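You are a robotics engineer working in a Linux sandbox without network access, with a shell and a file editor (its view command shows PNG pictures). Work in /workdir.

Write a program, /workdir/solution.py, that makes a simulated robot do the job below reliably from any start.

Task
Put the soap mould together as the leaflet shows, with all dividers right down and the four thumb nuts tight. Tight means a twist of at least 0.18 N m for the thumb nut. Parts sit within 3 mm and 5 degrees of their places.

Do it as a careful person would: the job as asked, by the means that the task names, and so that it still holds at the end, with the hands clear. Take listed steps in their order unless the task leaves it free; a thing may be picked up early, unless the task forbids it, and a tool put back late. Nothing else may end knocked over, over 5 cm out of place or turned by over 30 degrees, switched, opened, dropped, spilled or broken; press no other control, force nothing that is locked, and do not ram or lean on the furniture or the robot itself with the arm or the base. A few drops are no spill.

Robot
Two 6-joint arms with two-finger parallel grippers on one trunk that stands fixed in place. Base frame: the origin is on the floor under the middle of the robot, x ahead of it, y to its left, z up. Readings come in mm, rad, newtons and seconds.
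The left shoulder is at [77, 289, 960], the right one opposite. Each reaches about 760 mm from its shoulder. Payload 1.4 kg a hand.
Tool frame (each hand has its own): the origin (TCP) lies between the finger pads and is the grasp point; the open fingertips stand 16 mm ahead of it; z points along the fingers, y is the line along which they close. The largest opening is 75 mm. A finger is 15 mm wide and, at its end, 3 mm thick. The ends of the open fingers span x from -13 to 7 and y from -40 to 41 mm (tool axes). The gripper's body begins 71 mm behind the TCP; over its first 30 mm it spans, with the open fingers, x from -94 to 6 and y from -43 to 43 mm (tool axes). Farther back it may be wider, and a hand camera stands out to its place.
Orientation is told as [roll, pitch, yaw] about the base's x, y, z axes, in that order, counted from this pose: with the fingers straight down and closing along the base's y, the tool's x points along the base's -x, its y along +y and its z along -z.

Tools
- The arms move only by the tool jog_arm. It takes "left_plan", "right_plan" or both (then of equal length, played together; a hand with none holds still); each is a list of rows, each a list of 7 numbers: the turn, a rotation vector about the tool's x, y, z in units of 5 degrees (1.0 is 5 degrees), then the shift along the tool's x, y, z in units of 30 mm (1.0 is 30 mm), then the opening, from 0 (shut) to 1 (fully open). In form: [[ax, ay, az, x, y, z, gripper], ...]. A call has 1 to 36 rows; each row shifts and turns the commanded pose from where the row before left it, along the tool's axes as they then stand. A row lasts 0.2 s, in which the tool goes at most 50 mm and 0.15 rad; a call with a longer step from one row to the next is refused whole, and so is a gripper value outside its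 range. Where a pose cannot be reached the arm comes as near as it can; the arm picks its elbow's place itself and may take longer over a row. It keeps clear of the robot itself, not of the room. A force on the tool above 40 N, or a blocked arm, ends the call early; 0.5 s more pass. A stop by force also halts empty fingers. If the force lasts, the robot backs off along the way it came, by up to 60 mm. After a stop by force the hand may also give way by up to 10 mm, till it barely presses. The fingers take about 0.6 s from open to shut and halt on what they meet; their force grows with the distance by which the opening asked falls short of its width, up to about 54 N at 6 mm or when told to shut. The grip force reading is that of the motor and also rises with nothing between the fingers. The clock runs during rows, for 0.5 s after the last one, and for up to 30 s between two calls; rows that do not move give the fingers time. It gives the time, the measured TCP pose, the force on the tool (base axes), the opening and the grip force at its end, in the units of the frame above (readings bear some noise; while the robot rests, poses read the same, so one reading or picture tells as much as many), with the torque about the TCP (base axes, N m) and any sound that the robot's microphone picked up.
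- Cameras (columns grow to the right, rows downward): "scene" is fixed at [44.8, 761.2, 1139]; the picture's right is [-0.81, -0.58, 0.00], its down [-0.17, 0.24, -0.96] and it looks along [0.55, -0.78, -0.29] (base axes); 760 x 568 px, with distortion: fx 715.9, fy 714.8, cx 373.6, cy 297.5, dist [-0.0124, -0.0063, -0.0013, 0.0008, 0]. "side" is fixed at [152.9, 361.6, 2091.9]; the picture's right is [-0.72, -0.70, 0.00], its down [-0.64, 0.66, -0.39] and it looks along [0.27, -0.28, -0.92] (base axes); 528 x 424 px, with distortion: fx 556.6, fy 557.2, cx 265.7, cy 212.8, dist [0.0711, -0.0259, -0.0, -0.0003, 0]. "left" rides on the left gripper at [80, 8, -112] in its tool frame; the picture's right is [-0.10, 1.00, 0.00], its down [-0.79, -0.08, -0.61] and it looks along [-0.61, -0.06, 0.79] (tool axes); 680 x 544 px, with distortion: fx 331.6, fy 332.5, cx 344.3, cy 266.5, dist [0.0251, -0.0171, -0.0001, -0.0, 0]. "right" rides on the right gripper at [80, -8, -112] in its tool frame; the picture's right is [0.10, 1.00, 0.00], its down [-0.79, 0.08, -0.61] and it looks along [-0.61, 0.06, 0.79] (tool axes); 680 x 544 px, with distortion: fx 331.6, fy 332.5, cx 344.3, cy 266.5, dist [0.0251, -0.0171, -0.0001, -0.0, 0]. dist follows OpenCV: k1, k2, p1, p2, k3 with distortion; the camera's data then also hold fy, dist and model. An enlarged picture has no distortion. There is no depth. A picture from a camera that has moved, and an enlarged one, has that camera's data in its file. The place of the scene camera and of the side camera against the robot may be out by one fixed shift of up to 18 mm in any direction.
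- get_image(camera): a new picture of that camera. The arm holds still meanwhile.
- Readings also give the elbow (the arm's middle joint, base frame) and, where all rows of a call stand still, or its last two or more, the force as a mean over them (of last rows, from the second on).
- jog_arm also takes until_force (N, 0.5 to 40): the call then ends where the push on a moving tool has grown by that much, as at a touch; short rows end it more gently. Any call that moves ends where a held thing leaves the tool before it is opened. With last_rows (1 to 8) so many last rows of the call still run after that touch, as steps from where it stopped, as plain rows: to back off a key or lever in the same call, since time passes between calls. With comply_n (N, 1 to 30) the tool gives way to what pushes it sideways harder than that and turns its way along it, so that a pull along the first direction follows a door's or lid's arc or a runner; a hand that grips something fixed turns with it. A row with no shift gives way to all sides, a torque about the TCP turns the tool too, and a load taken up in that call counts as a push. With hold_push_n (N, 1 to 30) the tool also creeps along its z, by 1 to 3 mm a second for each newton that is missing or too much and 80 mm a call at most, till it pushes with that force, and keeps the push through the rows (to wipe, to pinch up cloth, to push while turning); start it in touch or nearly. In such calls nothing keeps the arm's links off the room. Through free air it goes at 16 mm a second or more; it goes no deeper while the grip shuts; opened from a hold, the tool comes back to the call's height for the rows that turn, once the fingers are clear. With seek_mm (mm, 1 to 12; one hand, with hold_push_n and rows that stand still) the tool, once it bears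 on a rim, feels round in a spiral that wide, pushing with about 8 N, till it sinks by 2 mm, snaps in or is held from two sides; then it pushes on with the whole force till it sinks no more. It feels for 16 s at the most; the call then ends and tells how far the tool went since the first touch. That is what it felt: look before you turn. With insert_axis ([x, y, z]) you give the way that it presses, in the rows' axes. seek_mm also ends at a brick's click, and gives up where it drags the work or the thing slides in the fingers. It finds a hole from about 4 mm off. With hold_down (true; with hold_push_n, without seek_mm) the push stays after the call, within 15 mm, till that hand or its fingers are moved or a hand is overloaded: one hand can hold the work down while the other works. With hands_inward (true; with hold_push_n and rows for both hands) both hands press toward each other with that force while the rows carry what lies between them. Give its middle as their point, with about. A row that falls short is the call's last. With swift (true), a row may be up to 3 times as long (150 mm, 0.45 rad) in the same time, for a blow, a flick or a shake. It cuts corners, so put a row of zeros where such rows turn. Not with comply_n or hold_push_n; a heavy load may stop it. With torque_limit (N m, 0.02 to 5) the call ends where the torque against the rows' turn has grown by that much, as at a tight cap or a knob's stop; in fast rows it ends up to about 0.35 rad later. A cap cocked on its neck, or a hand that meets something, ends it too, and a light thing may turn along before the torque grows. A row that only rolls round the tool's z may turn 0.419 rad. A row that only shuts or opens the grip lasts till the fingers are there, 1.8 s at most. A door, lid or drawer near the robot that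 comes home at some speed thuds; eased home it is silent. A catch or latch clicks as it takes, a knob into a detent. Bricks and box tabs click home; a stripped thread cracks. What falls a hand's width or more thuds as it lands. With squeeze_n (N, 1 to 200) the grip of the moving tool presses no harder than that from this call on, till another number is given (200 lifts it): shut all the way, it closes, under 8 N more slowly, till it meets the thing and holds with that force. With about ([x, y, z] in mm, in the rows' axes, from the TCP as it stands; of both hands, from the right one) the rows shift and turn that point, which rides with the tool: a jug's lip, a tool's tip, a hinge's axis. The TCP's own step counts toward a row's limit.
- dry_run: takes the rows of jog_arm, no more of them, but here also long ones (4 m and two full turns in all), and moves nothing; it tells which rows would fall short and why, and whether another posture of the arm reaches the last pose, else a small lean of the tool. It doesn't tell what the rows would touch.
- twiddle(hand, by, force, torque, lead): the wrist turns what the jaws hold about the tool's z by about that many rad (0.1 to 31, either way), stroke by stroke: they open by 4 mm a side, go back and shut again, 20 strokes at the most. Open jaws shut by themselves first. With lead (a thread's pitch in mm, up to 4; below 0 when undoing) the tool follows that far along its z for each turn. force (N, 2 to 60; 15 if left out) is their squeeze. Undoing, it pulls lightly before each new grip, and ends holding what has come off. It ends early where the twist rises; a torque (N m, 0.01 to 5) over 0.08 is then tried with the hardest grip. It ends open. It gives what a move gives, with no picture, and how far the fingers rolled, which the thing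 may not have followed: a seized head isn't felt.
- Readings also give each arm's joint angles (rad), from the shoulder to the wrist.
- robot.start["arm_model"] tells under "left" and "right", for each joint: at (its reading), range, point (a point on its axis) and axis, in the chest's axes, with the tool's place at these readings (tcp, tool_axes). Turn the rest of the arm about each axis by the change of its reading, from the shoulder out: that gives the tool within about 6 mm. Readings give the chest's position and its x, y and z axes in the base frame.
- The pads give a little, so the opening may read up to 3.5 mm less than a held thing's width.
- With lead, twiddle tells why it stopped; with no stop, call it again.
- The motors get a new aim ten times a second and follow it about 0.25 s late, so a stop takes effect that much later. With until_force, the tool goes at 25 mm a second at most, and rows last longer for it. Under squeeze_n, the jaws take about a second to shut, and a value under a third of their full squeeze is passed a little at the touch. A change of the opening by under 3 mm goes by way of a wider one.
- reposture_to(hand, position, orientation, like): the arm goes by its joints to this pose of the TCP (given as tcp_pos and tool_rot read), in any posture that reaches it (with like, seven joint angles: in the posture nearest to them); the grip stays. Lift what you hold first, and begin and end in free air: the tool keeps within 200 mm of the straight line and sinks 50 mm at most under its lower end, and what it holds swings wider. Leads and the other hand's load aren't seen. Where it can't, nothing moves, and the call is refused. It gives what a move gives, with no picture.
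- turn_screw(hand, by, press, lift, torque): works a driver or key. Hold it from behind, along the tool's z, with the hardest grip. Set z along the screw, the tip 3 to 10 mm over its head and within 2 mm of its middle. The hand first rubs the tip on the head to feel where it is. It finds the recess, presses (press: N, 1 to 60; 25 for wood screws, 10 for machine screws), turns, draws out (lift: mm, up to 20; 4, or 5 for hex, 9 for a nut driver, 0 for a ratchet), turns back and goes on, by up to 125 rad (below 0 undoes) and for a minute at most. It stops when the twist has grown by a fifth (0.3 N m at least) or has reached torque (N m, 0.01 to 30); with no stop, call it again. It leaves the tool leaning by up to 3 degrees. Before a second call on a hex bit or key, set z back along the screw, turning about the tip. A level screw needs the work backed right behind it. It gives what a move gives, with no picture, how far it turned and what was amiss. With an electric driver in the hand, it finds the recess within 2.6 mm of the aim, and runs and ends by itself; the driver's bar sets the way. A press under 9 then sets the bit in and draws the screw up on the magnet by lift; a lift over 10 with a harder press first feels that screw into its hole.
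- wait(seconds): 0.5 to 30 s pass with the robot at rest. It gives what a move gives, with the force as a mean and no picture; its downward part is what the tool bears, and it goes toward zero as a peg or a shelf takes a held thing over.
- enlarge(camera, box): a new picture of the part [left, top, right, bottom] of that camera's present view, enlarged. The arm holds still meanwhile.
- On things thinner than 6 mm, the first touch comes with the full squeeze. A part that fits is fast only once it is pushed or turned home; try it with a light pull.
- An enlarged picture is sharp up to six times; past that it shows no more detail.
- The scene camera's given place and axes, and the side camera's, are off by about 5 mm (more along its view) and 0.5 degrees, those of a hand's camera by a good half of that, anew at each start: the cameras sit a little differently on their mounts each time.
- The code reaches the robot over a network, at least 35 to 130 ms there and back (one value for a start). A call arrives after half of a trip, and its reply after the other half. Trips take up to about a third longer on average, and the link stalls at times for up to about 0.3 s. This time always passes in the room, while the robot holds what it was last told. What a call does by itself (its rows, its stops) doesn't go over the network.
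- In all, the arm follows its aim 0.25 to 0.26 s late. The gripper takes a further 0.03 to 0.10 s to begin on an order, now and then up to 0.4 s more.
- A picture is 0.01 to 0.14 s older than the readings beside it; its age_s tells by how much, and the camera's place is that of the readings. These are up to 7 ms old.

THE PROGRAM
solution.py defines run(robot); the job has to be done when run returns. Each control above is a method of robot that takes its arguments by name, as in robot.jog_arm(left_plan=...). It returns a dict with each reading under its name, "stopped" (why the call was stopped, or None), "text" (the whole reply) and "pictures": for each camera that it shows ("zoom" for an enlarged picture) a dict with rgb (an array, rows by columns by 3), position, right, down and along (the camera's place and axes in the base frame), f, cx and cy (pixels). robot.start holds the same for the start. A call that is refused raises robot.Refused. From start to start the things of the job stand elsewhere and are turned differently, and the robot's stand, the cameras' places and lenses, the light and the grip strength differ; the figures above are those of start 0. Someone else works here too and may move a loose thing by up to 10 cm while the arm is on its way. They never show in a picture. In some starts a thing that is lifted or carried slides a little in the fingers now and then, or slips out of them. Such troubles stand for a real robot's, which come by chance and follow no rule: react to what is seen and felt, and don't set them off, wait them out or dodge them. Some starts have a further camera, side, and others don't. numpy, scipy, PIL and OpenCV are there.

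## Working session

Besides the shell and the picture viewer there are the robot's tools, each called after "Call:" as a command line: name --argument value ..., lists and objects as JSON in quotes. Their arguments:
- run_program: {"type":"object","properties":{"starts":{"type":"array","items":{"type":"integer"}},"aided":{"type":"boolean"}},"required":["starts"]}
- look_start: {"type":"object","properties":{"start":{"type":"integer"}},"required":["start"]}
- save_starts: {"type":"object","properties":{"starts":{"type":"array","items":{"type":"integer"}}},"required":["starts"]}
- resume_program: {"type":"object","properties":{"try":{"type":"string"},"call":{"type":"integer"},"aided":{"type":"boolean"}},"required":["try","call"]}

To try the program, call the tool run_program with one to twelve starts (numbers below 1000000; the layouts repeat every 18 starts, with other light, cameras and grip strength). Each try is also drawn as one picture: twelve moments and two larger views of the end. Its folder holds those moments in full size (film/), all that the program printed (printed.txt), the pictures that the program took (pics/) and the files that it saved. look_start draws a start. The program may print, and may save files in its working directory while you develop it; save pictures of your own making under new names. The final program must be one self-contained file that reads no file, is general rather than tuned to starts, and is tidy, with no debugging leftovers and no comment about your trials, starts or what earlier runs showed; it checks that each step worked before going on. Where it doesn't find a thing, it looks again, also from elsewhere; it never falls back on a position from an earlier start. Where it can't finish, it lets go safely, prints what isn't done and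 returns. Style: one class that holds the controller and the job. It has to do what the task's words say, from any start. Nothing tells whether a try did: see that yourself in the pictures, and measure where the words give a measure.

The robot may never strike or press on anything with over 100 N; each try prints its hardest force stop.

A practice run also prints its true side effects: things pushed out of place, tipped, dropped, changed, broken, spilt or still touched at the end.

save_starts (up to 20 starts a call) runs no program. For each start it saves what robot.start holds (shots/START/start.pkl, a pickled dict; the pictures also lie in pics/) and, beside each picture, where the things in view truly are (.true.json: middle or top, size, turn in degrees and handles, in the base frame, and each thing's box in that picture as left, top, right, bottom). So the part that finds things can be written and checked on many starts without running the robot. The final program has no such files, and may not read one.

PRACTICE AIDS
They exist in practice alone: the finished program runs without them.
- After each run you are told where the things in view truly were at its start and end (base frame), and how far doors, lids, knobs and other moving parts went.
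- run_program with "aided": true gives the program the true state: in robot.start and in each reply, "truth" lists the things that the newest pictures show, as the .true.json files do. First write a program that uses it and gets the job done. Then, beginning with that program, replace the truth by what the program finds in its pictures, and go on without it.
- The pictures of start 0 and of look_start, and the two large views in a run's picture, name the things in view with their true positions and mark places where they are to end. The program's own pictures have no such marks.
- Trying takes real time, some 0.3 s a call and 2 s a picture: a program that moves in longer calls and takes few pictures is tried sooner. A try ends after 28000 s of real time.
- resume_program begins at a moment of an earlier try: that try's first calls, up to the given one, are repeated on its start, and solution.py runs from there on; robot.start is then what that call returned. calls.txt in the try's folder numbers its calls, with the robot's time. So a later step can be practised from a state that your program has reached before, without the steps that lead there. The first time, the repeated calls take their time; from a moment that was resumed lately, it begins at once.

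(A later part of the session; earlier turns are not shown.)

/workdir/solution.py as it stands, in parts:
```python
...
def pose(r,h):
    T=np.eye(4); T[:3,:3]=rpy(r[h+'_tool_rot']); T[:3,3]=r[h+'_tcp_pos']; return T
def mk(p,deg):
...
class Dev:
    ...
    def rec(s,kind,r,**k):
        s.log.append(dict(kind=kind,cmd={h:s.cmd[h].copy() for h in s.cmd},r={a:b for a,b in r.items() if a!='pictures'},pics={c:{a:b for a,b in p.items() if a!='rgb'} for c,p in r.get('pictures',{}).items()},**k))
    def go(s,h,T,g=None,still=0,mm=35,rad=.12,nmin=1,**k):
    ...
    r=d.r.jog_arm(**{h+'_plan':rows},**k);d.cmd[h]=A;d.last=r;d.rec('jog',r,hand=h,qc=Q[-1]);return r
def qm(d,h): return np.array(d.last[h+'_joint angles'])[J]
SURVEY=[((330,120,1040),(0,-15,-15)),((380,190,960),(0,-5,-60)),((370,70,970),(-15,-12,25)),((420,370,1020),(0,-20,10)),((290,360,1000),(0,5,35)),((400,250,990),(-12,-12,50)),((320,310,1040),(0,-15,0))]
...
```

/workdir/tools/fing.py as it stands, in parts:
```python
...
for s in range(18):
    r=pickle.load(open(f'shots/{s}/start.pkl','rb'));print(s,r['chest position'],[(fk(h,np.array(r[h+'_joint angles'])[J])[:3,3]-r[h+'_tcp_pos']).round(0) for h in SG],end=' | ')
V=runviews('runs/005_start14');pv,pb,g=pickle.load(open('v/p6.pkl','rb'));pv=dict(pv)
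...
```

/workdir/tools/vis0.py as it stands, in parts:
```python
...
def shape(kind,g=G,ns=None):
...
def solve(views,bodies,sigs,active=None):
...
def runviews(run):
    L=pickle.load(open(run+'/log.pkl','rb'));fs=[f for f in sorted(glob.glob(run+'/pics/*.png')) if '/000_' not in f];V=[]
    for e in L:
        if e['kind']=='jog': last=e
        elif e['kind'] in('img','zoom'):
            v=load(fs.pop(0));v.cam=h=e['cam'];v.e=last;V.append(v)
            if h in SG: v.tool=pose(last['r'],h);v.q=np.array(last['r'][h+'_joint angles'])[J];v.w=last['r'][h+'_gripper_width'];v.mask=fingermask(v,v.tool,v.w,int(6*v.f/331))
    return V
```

View /workdir/v/a.png

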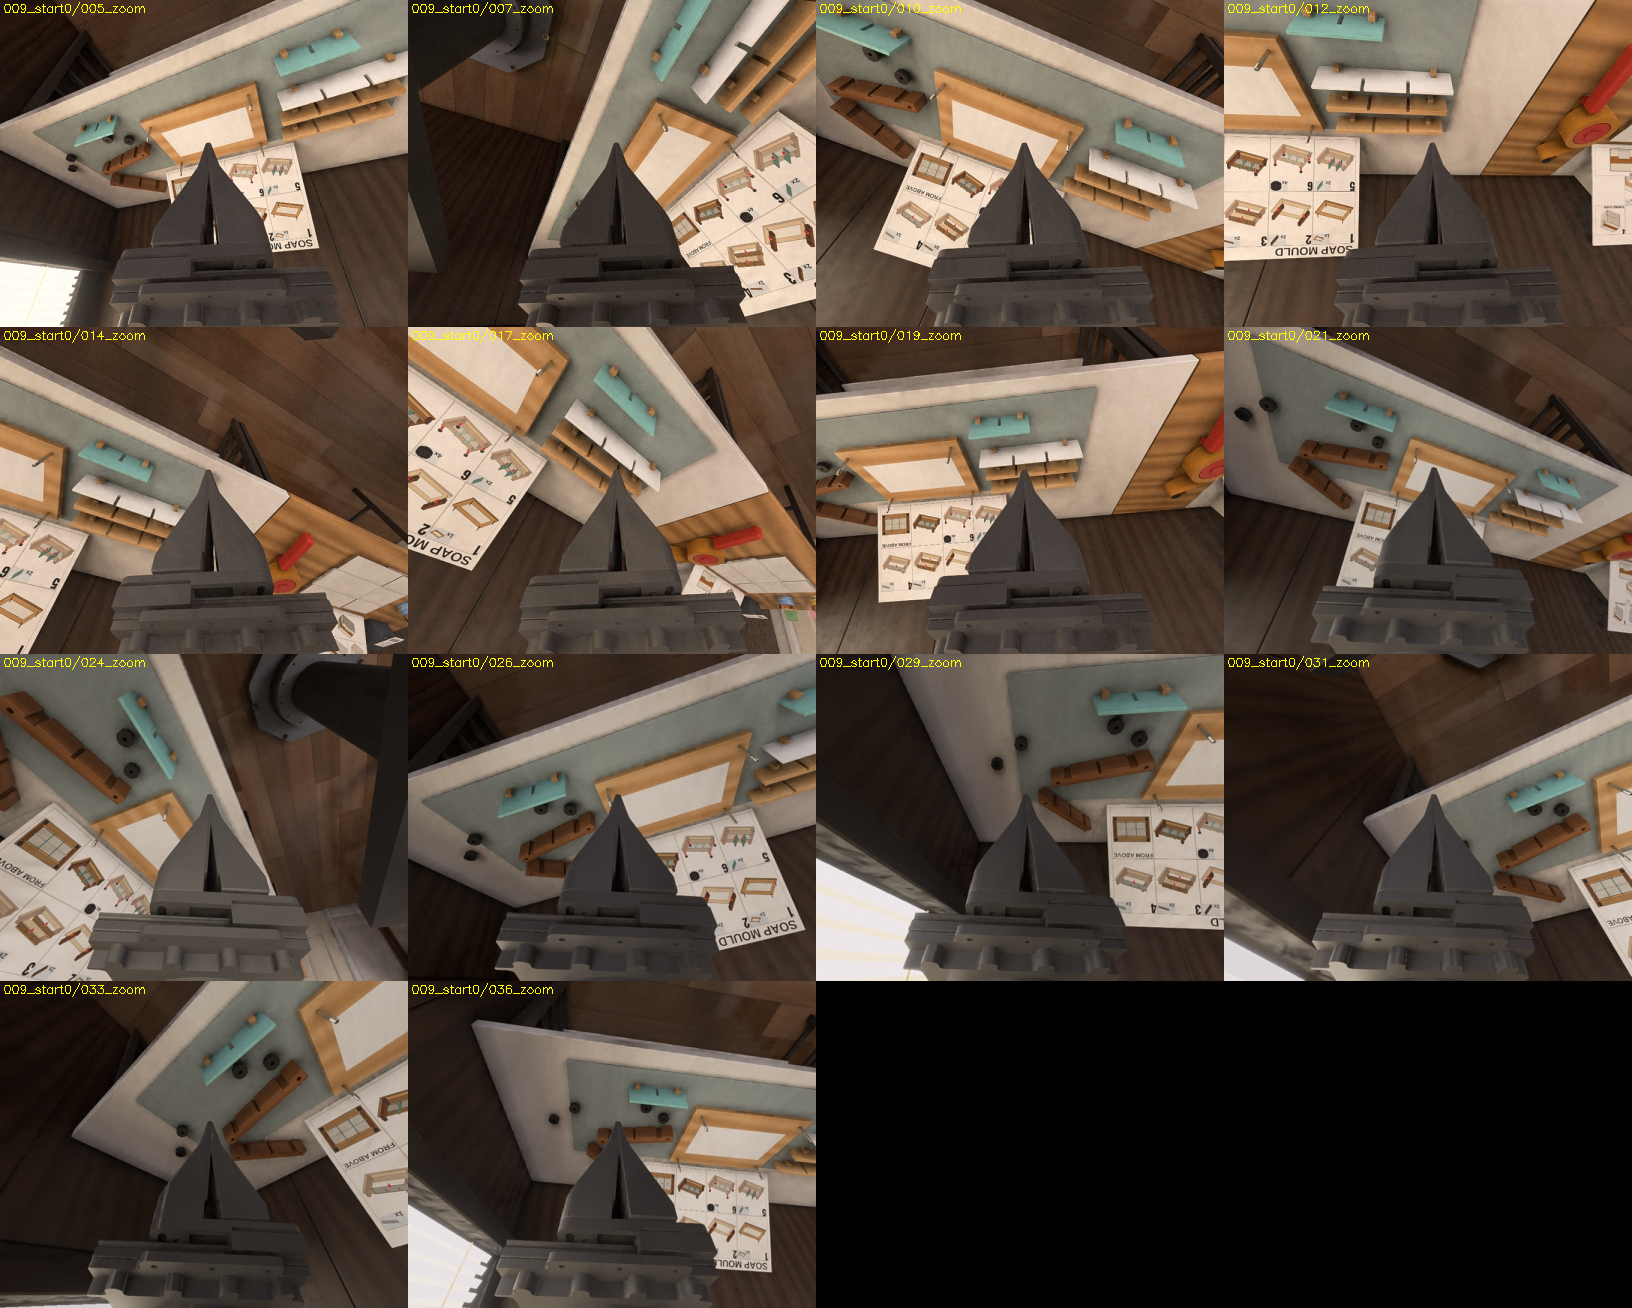

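```bash
cd /workdir; mkdir -p src state
cat > src/10_geometry.py <<'E'
"""Puts the soap mould together with two soft arms and their hand cameras.

One Kalman filter holds the errors of both arms and the poses of all parts. Every picture
refines it by fitting the parts' known edges, so that the hands can be placed relative to the
parts far better than their readings allow. Lengths are in mm and angles in rad.
"""
import itertools
from types import SimpleNamespace as Record

import cv2
import numpy as np
from scipy.linalg import block_diag
from scipy.spatial import ConvexHull
from scipy.spatial.transform import Rotation

X, Y, Z = np.eye(3)
PIVOT = np.array([450.0, 0.0, 780.0])  # small motions are written as twists about this point


# ---------------------------------------------------------------------------- rigid motions

def turn(axis, angle):
    x, y, z = axis
    cross = np.array([[0, -z, y], [z, 0, -x], [-y, x, 0]])
    return np.eye(3) + np.sin(angle) * cross + (1 - np.cos(angle)) * cross @ cross


def frame(position=(0, 0, 0), rotation=np.eye(3)):
    pose = np.eye(4)
    pose[:3, :3], pose[:3, 3] = rotation, position
    return pose


def inverse(pose):
    return frame(-pose[:3, :3].T @ pose[:3, 3], pose[:3, :3].T)


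def carry(pose, points):
    return np.asarray(points) @ pose[:3, :3].T + pose[:3, 3]


def shifted(pose, by):
    return frame(pose[:3, 3] + by, pose[:3, :3])


def stepped(pose, step):
    """The pose after a shift and a turn, both given in its own axes."""
    return pose @ frame(step[:3], Rotation.from_rotvec(step[3:]).as_matrix())


def step_between(start, end):
    change = inverse(start) @ end
    return np.r_[change[:3, 3], Rotation.from_matrix(change[:3, :3]).as_rotvec()]


def twist_of_step(pose):
    """The matrix that turns a small step in the pose's own axes into a twist."""
    rotation = pose[:3, :3]
    lever = np.cross(pose[:3, 3] - PIVOT, rotation.T).T
    return np.block([[rotation, lever], [np.zeros((3, 3)), rotation]])


def unit(vectors):
    return vectors / (np.linalg.norm(vectors, axis=-1, keepdims=True) + 1e-12)


def heading(pose):
    return np.arctan2(pose[1, 0], pose[0, 0])


def wrapped(angle, period=2 * np.pi):
    return (angle + period / 2) % period - period / 2


# ---------------------------------------------------------------------------- the arms

DOWN = np.diag([-1.0, 1.0, -1.0])  # the tool's axes at roll = pitch = yaw = 0
WRIST_TO_TCP = np.array([44.0, 0.0, 166.3])
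UPPER_ARM, FOREARM, WRIST = 264.0, np.array([245.0, 0.0, 60.0]), 74.0
JOINTS = [0, 1, 3, 4, 5, 6]  # the readings that belong to moving joints
LOWEST = np.array([-2.58, -1.535, 0.035, -1.535, 0.035, -2.059])
HIGHEST = np.array([3.0, 2.059, 3.05, 1.535, 3.106, 2.059])
LINK_MASSES = np.array([1.47, 0.98, 0.47, 0.4, 0.9])
STIFFNESS = np.array([80, 80, 80, 10, 10, 10]) * 1000.0  # N mm per rad
LAG = np.array([[8, 23, 11, 13, 13, 14], [-8, -31, -21, -14, -13, -14]]) / 1000  # forth, back
OPENING = 75.0


def tool_pose(position, roll_pitch_yaw):
    return frame(position, Rotation.from_euler('xyz', roll_pitch_yaw).as_matrix() @ DOWN)


def chain(side, q):
    """The tool's pose and each joint's point and axis; side is 1 on the left, -1 on the right."""
    swing = turn(Z, -side * q[0])
    pitched = swing @ turn(Y, q[1] + q[2] + q[3] - np.pi)
    rolled = pitched @ turn(X, side * (q[4] - np.pi / 2))
    root = np.array([60.0, 300.0 * side, 960.0])
    shoulder = root + 20 * swing[:, 0]
    elbow = shoulder + swing @ turn(Y, q[1]) @ (UPPER_ARM * Z)
    wrist = elbow + swing @ turn(Y, q[1] + q[2] - np.pi / 2) @ FOREARM
    hand = wrist - WRIST * pitched[:, 2]
    rotation = rolled @ turn(Z, side * q[5]) @ DOWN
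    points = np.array([root, shoulder, elbow, wrist, hand, hand])
    axes = np.array([-side * Z, *[swing[:, 1]] * 3, side * pitched[:, 0], side * rolled[:, 2]])
    return frame(hand + rotation @ WRIST_TO_TCP, rotation), points, axes


def joints_for(side, pose, reach=508.0, margin=0.05):
    """The joint angles that give the pose, or None where it is out of reach."""
    hand = pose[:3, 3] - pose[:3, :3] @ WRIST_TO_TCP - [60, 300 * side, 960]
    swing = np.arctan2(hand[1], hand[0])
    rest = turn(Z, -swing) @ pose[:3, :3] @ DOWN
    pitch, roll = np.arctan2(rest[0, 2], rest[2, 2]), np.arcsin(np.clip(-rest[1, 2], -1, 1))
    out = np.hypot(hand[0], hand[1]) - 20 + WRIST * np.sin(pitch)
    up = hand[2] + WRIST * np.cos(pitch)
    span, forearm = np.hypot(out, up), np.linalg.norm(FOREARM)
    if not 150 < span < reach:
        return None
    bend = np.arccos((span ** 2 - UPPER_ARM ** 2 - forearm ** 2) / (2 * UPPER_ARM * forearm))
    shoulder = np.arctan2(out, up) - np.arctan2(forearm * np.sin(bend),
                                                UPPER_ARM + forearm * np.cos(bend))
    elbow = bend + np.arctan2(FOREARM[2], FOREARM[0])
    q = np.array([-side * swing, shoulder, elbow, pitch + np.pi - shoulder - elbow,
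                  side * roll + np.pi / 2, side * np.arctan2(rest[1, 0], rest[1, 1])])
    return q if np.all((q > LOWEST + margin) & (q < HIGHEST - margin)) else None


def jacobian(points, axes, about):
    return np.vstack([np.cross(axes, about - points).T, axes.T])


def gravity_torques(pose, points, axes):
    centres = np.vstack([(points[1:4] + points[2:5]) / 2, points[4], carry(pose, [-44, 0, -100])])
    weights = -9.81e-3 * LINK_MASSES[:, None] * Z
    return np.array([0.0] + [axes[j] @ np.cross(centres[j - 1:] - points[j], weights[j - 1:]).sum(0)
                             for j in range(1, 6)])


def corners(low, high):
    return np.array(list(itertools.product(*zip(low, high))), float)


def finger_piece(*levels):
    return np.array([(x, y, z) for z, back, thickness in levels
                     for x in (back, 7) for y in (0, thickness)], float)


# Convex pieces in the tool's axes; a finger's y counts outward from its pad.
FINGER = [finger_piece((16, -8, 3), (0, -17, 5)), finger_piece((0, -17, 5), (-30, -46, 16)),
          finger_piece((-30, -46, 16), (-58, -94, 24), (-71, -94, 24))]
PALM = corners((-94, -48, -101), (7, 48, -66))
MOTOR = corners((-80, -32, -250), (-10, 32, -101))
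CAMERA = corners((64, -26, -150), (116, 26, -106))


# ---------------------------------------------------------------------------- the kit

TABLE, BOARD, PLATE = 740.0, 746.0, 15.5  # heights of table and board, thickness of the base
STUDS = np.array([(121, 82), (-121, 82), (-121, -82), (121, -82)], float)
STUD_TOP, WALL_TOP, DIVIDER_TOP = 49.5, 40.0, 56.0  # above the base
PEGS = [(along + a * spacing, across + b * (thickness / 2 + 5.5))
        for along, across, spacing, thickness in [(-295, -20, 82, 5), (-295, 40, 82, 12),
                                                  (-295, 100, 82, 12), (-240, -100, 42.5, 5),
                                                  (240, -100, 42.5, 5)]
        for a in (-1, 1) for b in (-1, 1)]


def prism_edges(outline, low, high, bevel, axes=np.eye(3)):
    """Edges as (start, end, one face's normal, the other's, bevel) of an extruded outline."""
    outline = np.c_[outline, np.zeros(len(outline))]
    normals = unit(np.cross(np.roll(outline, -1, 0) - outline, Z))
    edges = []
    for i, (start, end) in enumerate(zip(outline, np.roll(outline, -1, 0))):
        edges.append((start + high * Z, end + high * Z, normals[i], Z))
        edges.append((start + low * Z, end + low * Z, normals[i], -Z))
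        if np.cross(normals[i - 1], normals[i])[2] > 0:
            edges.append((start + low * Z, start + high * Z, normals[i - 1], normals[i]))
    return [(*(axes @ vector for vector in edge), bevel) for edge in edges]


def mark_edges(outline, height):
    """The edges of a patch or a hole in a level face."""
    outline = np.c_[outline, np.full(len(outline), height)]
    return [(start, end, Z, Z, 0) for start, end in zip(outline, np.roll(outline, -1, 0))]


def circle(radius, centre=(0, 0), count=16):
    angles = np.arange(count) * 2 * np.pi / count
    return centre + radius * (1 + 3.3 / count ** 2) * np.c_[np.cos(angles), np.sin(angles)]


def oblong(length, width, notches=()):
    """The outline of a rectangle with notches (place, width, depth) in its +y side."""
    a, b = length / 2, width / 2
    outline = [(-a, -b), (a, -b), (a, b)]
    for x, gap, depth in sorted(notches, reverse=True):
        outline += [(x + gap / 2, b), (x + gap / 2, b - depth), (x - gap / 2, b - depth),
                    (x - gap / 2, b)]
    return np.array(outline + [(-a, b)])


def box_skin(low, high, spacing):
    """Points all over the surface of a box."""
    steps = [np.linspace(a, b, int(np.ceil((b - a) / spacing)) + 1) for a, b in zip(low, high)]
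    grid = np.stack(np.meshgrid(*steps), -1).reshape(-1, 3)
    return grid[((grid == low) | (grid == high)).any(1)]


def make_shape(colour, edges, boxes, bounds, marks=(), mark_colour=None):
    """A part's model: samples along its edges, boxes that fill it and a box around it."""
    rows = []
    for number, (start, end, first, second, bevel) in enumerate([*edges, *marks]):
        length = np.linalg.norm(end - start)
        count = int(np.clip(round(length / 3), 1, 70))
        spread = (np.arange(count) + 0.5) / count - 0.5
        spread *= max(0.3, 1 - 2 / length)
        centres = (start + end) / 2 + spread[:, None] * (end - start)
        centres -= bevel * (first + second) / (1 + first @ second)
        same = np.r_[unit(end - start), first, second, bevel, number >= len(edges)]
        rows.append(np.c_[centres, np.tile(same, (count, 1))])
    rows = np.vstack(rows)
    bounds = np.array(bounds, float)
    return Record(colour=colour, mark_colour=mark_colour, centres=rows[:, :3], along=rows[:, 3:6],
                  first=rows[:, 6:9], second=rows[:, 9:12], bevel=rows[:, 12],
                  mark=rows[:, 13] > 0, boxes=np.array(boxes, float), bounds=bounds,
                  size=bounds[1] - bounds[0], corners=corners(*bounds), skin=box_skin(*bounds, 5))


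def bar_shape(colour, length, width, depth, notches, bevel, axes=np.eye(3), marks=()):
    a, b, c = length / 2, width / 2, depth / 2
    cuts = [-a] + [x + way * gap / 2 for x, gap, _ in sorted(notches) for way in (-1, 1)] + [a]
    boxes = [((-a, -b, -c), (a, b - notches[0][2], c))]
    boxes += [((start, -b, -c), (end, b, c)) for start, end in zip(cuts[::2], cuts[1::2])]
    turned = np.sort(np.array([((-a, -b, -c), (a, b, c)), *boxes]) @ axes.T, 1)
    edges = prism_edges(oblong(length, width, notches), -c, c, bevel, axes)
    return make_shape(colour, edges, turned[1:], turned[0], marks, colour)


def kit_shapes():
    """Bars have x along them, z upward and their grooves in the +y face."""
    plate, board = ((-140, -100, -PLATE), (140, 100, 0)), ((-430, -140, -6), (430, 140, 0))
    studs = [((x - 3, y - 3, 0), (x + 3, y + 3, STUD_TOP)) for x, y in STUDS]
    pegs = [((x - 6, y - 5, 0), (x + 6, y + 5, 18)) for x, y in PEGS]
    holes = mark_edges(circle(3.8, (-82, 0), 8), 20) + mark_edges(circle(3.8, (82, 0), 8), 20)
    knob = [((-a, -b, -3.7), (a, b, 8.5)) for a, b in ((11.8, 4.5), (8.9, 8.9), (4.5, 11.8))]
    shapes = {
        'board': make_shape('board', prism_edges(oblong(860, 280), -6, 0, 1), [board, *pegs], board),
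        'base': make_shape('pine', prism_edges(oblong(280, 200), -PLATE, 0, 1.3), [plate, *studs],
                           plate, mark_edges(oblong(218, 107.4), 0), 'white'),
        'end': bar_shape('brown', 190, 22, 40, [(-60.4, 12.9, 6), (0, 6, 6), (60.4, 12.9, 6)], 0.9,
                         marks=holes),
        'side': bar_shape('pine', 231, 11.8, 40, [(-37.5, 6, 5), (37.5, 6, 5)], 0.7),
        'long divider': bar_shape('white', 231, 56, 5, [(-37.5, 6, 28), (37.5, 6, 28)], 0.6,
                                  turn(X, np.pi / 2)),
        'short divider': bar_shape('teal', 118, 56, 5, [(0, 6.1, 28.5)], 0.6, turn(X, -np.pi / 2)),
        'nut': make_shape('black', prism_edges(circle(12.75, count=20), -3.7, 8.5, 0),
                          [*knob, ((-6, -6, -8.5), (6, 6, 0))], ((-13, -13, -8.5), (13, 13, 8.5)),
                          mark_edges(circle(3.15, count=8), 8.5), 'black')}
    for name in ('board', 'base'):
        shapes[name].skin = np.vstack([box_skin(*box, 6) for box in shapes[name].boxes[1:]])
    nut = shapes['nut']
    nut.corners = np.vstack([np.c_[circle(radius, count=10), np.full(10, height)]
                             for radius, height in ((12.5, 8.5), (12.5, -3.7), (7.8, -8.5))])
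    nut.skin = np.vstack([nut.corners, 8.5 * Z])
    return shapes


SHAPES = kit_shapes()

# The leaflet's order, with each part's places on the base.
PLACES = {
    'end': [frame((121 * way, 0, 20), turn(Z, way * np.pi / 2)) for way in (1, -1)],
    'side': [frame((0, -60.4, 20)), frame((0, 60.4, 20), turn(Z, np.pi))],
    'long divider': [frame((0, 0, 28))],
    'short divider': [frame((37.5 * way, 0, 28), turn(Z, np.pi / 2)) for way in (1, -1)],
    'nut': [frame((x, y, WALL_TOP + 8.5)) for x, y in STUDS]}


# ---------------------------------------------------------------------------- pictures

# Mean and spread of (log brightness, log red/green, log blue/green) against the board's colour.
COLOURS = {
    'board': ((0, 0, 0), (0.25, 0.03, 0.04)),
    'table': ((0.35, 0.08, 0), (0.3, 0.04, 0.05)),
    'white': ((0.5, 0.04, 0.04), (0.2, 0.04, 0.05)),
    'pine': ((0, 0.28, -0.31), (0.3, 0.07, 0.1)),
    'brown': ((-0.6, 0.42, -0.35), (0.3, 0.09, 0.1)),
    'teal': ((0.2, -0.25, 0.03), (0.3, 0.08, 0.05)),
    'black': ((-1.1, 0.1, -0.05), (0.3, 0.08, 0.08))}
CLASSES = list(COLOURS)


def colour_features(rgb):
    logs = np.log(np.asarray(rgb, np.float32) + 4)
    return np.stack([logs.mean(-1), logs[..., 0] - logs[..., 1], logs[..., 2] - logs[..., 1]], -1)


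def pixels(view, camera_points):
    depth = np.maximum(camera_points[..., 2:], 1)
    return camera_points[..., :2] / depth * view.focal + view.centre


def sample(image, places, border=cv2.BORDER_REPLICATE):
    """The image's values at a 2-D array of pixel places."""
    return cv2.remap(image, places.astype(np.float32), None, cv2.INTER_LINEAR, borderMode=border)


def contour(shape, eye):
    """A shape's edge points as seen from eye, their outward normals and which of them show."""
    sight = unit(eye - shape.centres)
    first, second = (sight * shape.first).sum(1), (sight * shape.second).sum(1)
    middle, outward = unit(shape.first + shape.second), unit(np.cross(shape.along, sight))
    outward *= np.where((outward * middle).sum(1) < 0, -1, 1)[:, None]
    outward[shape.mark] = np.cross(shape.along[shape.mark], Z)
    outline = (first > 0) != (second > 0)
    sharp = shape.mark | ((shape.first * shape.second).sum(1) < 0.5)
    crease = (first > 0.12) & (second > 0.12) & sharp
    points = shape.centres + shape.bevel[:, None] * np.where(outline[:, None], outward, middle)
    return points, outward, outline, crease


def hidden(points, eye, solids):
    """Which of the points lie behind one of the solids, each given as (pose, boxes)."""
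    behind = np.zeros(len(points), bool)
    for pose, boxes in solids:
        back = inverse(pose)
        local = carry(back, points).astype(np.float32)
        slowness = 1 / (unit(carry(back, eye) - local) + 1e-7).astype(np.float32)
        near = (boxes[:, :1].astype(np.float32) + 0.3 - local) * slowness
        far = (boxes[:, 1:].astype(np.float32) - 0.3 - local) * slowness
        enter, leave = np.minimum(near, far).max(2), np.maximum(near, far).min(2)
        behind |= ((enter < leave) & (leave > 0.5)).any(0)
    return behind


E
cat > src/20_state.py <<'E'
class MouldAssembler:
    """The controller and the job."""

    def __init__(self, robot):
        self.robot = robot
        self.cov = np.zeros((0, 0))
        self.nodes, self.parts, self.views = [], [], []
        self.board = self.base = None
        self.left, self.right = self.arms = [self.new_arm('left', 1), self.new_arm('right', -1)]
        self.read(robot.start)

    # ------------------------------------------------------------------------ the estimate

    def new_node(self, name, parent, pose, spread, **more):
        """Adds something to the filter whose pose is kept relative to its parent."""
        at = slice(len(self.cov), len(self.cov) + len(spread))
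        self.cov = block_diag(self.cov, np.diag(np.square(spread)))
        self.nodes.append(Record(at=at, name=name, parent=parent, T=pose, **more))
        return self.nodes[-1]

    def new_arm(self, name, side):
        """An arm's errors: per joint an offset, sag, play and a passing wobble, and one shift."""
        start = self.robot.start
        tool = tool_pose(start[name + '_tcp_pos'], start[name + '_tool_rot'])
        spread = np.r_[[0.02] * 3, [0.05] * 3, [0.001, 0.003, 0.004, 0.004, 0.003, 0.001],
                       [0.002] * 6, WOBBLE, [10] * 3]
        arm = self.new_node(name, None, tool, spread, side=side, errors=np.zeros(27), q=None,
                            aim=tool, opening=OPENING, slack=np.zeros(6), lag=LAG.copy(),
                            holding=None, tint=np.array([4.9, 0, -0.1]))
        arm.errors[7:10] = 0.001, 0.004, 0.004
        picture = start['pictures'][name]
        axes = np.array([picture['right'], picture['down'], picture['along']]).T
        mount = inverse(tool) @ frame(picture['position'], Rotation.from_matrix(axes).as_matrix())
        arm.camera = self.new_node(name + ' camera', arm, mount, [2] * 3 + [0.005] * 3,
                                   focal=picture['f'], frame=np.array(picture['rgb'].shape[1::-1]),
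                                   centre=np.array([picture['cx'], picture['cy']]))
        return arm

    def new_part(self, kind, parent, pose, spread):
        local = inverse(self.pose(parent)) @ pose
        self.parts.append(self.new_node(kind, parent, local, spread, shape=SHAPES[kind],
                                        known=True, place=None, done=False))
        return self.parts[-1]

    def read(self, reply):
        """Takes over the readings of a reply."""
        self.reply = reply
        for arm in self.arms:
            q = np.array(reply[arm.name + '_joint angles'])[JOINTS]
            tool = tool_pose(reply[arm.name + '_tcp_pos'], reply[arm.name + '_tool_rot'])
            pose, points, axes = chain(arm.side, q)
            weights = np.r_[[7.0] * 3, [1000.0] * 3]
            rows = weights[:, None] * jacobian(points, axes, pose[:3, 3])
            miss = weights * (step_between(pose, tool).reshape(2, 3) @ pose[:3, :3].T).ravel()
            q += np.linalg.solve(rows.T @ rows + np.eye(6) / 0.0015 ** 2, rows.T @ miss)
            if arm.q is not None:
                arm.slack = np.clip(arm.slack + (q - arm.q) / 0.003, -1, 1)
                self.age_wobble(arm, np.linalg.norm(q - arm.q))
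            arm.q, arm.width = q, reply[arm.name + '_gripper_width']
            self.refresh(arm)

    def age_wobble(self, arm, travel):
        keep = np.exp(-travel / 0.5)
        at = np.arange(18, 24) + arm.at.start
        arm.errors[18:24] *= keep
        self.cov[at] *= keep
        self.cov[:, at] *= keep
        self.cov[at, at] += (1 - keep ** 2) * WOBBLE ** 2

    def bend(self, arm, q, slack):
        """The matrix that turns an arm's errors into what its joints truly are off by."""
        torques = gravity_torques(*chain(arm.side, q))
        return np.hstack([np.eye(6), np.diag(torques), np.diag(slack), np.eye(6), np.zeros((6, 3))])

    def refresh(self, arm):
        bend = self.bend(arm, arm.q, arm.slack)
        arm.true_q = arm.q + bend @ arm.errors
        pose, points, axes = chain(arm.side, arm.true_q)
        shift = arm.errors[24:]
        arm.T, arm.links = shifted(pose, shift), points + shift
        arm.twist = jacobian(arm.links, axes, PIVOT) @ bend
        arm.twist[:3, 24:] = np.eye(3)

    def pose(self, node):
        return np.eye(4) if node is None else self.pose(node.parent) @ node.T

    def twist(self, node):
        """How the node's pose changes with the filter's state."""
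        if node is None:
            return np.zeros((6, len(self.cov)))
        result = self.twist(node.parent)
        if node.at is not None:
            result[:, node.at] += node.twist if node in self.arms else twist_of_step(self.pose(node))
        return result

    def attach(self, node, parent):
        """Lets the node ride with another parent from now on."""
        pose = self.pose(node)
        change = np.eye(len(self.cov))
        change[node.at] = np.linalg.solve(twist_of_step(pose), self.twist(node) - self.twist(parent))
        self.cov = change @ self.cov @ change.T
        node.parent, node.T = parent, inverse(self.pose(parent)) @ pose

    def put(self, node, parent, pose, spread):
        """Forgets all about the node and starts over from this pose."""
        self.cov[node.at] = 0
        self.cov[:, node.at] = 0
        node.parent, node.T = parent, inverse(self.pose(parent)) @ pose
        self.loosen(node, spread)

    def loosen(self, node, spread):
        self.cov[node.at, node.at] += np.diag(np.square(spread))

    def snapshot(self):
        return self.cov.copy(), [(node, node.errors if node in self.arms else node.T)
                                 for node in self.nodes]

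    def restore(self, snapshot, change=None):
        """Returns to a snapshot, with its state changed by the given vector."""
        self.cov = snapshot[0].copy()
        change = np.zeros(len(self.cov)) if change is None else change
        for node, value in snapshot[1]:
            if node in self.arms:
                node.errors = value + change[node.at]
                self.refresh(node)
            else:
                node.T = stepped(value, change[node.at])

    def impose(self, node, wanted, spread):
        """Tells the filter that the node lies at this pose on its parent, within the spread."""
        gain = self.cov[:, node.at] @ np.linalg.inv(self.cov[node.at, node.at]
                                                    + np.diag(np.square(spread)))
        self.restore(self.snapshot(), gain @ step_between(node.T, wanted))
        self.cov -= gain @ self.cov[node.at]

E
python3 - <<'E'
s=open('/workdir/src/10_geometry.py').read()
s=s.replace("OPENING = 75.0\n","WOBBLE = np.array([1.0, 1.2, 1.5, 2.0, 2.0, 2.0]) / 1000\nOPENING = 75.0\n")
open('/workdir/src/10_geometry.py','w').write(s)
E
cat > build.py <<'E'
import glob,sys,py_compile
s=''.join(open(f).read() for f in sorted(glob.glob('/workdir/src/*.py')))
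open('/workdir/tools/core.py','w').write(s)
if len(sys.argv)>1: s+='\n'+open('/workdir/dev/common.py').read()+'\n'+open(sys.argv[1]).read()
open('/workdir/solution.py','w').write(s);compile(s,'solution.py','exec')
E
mkdir -p dev
```

```text
(no output)
```

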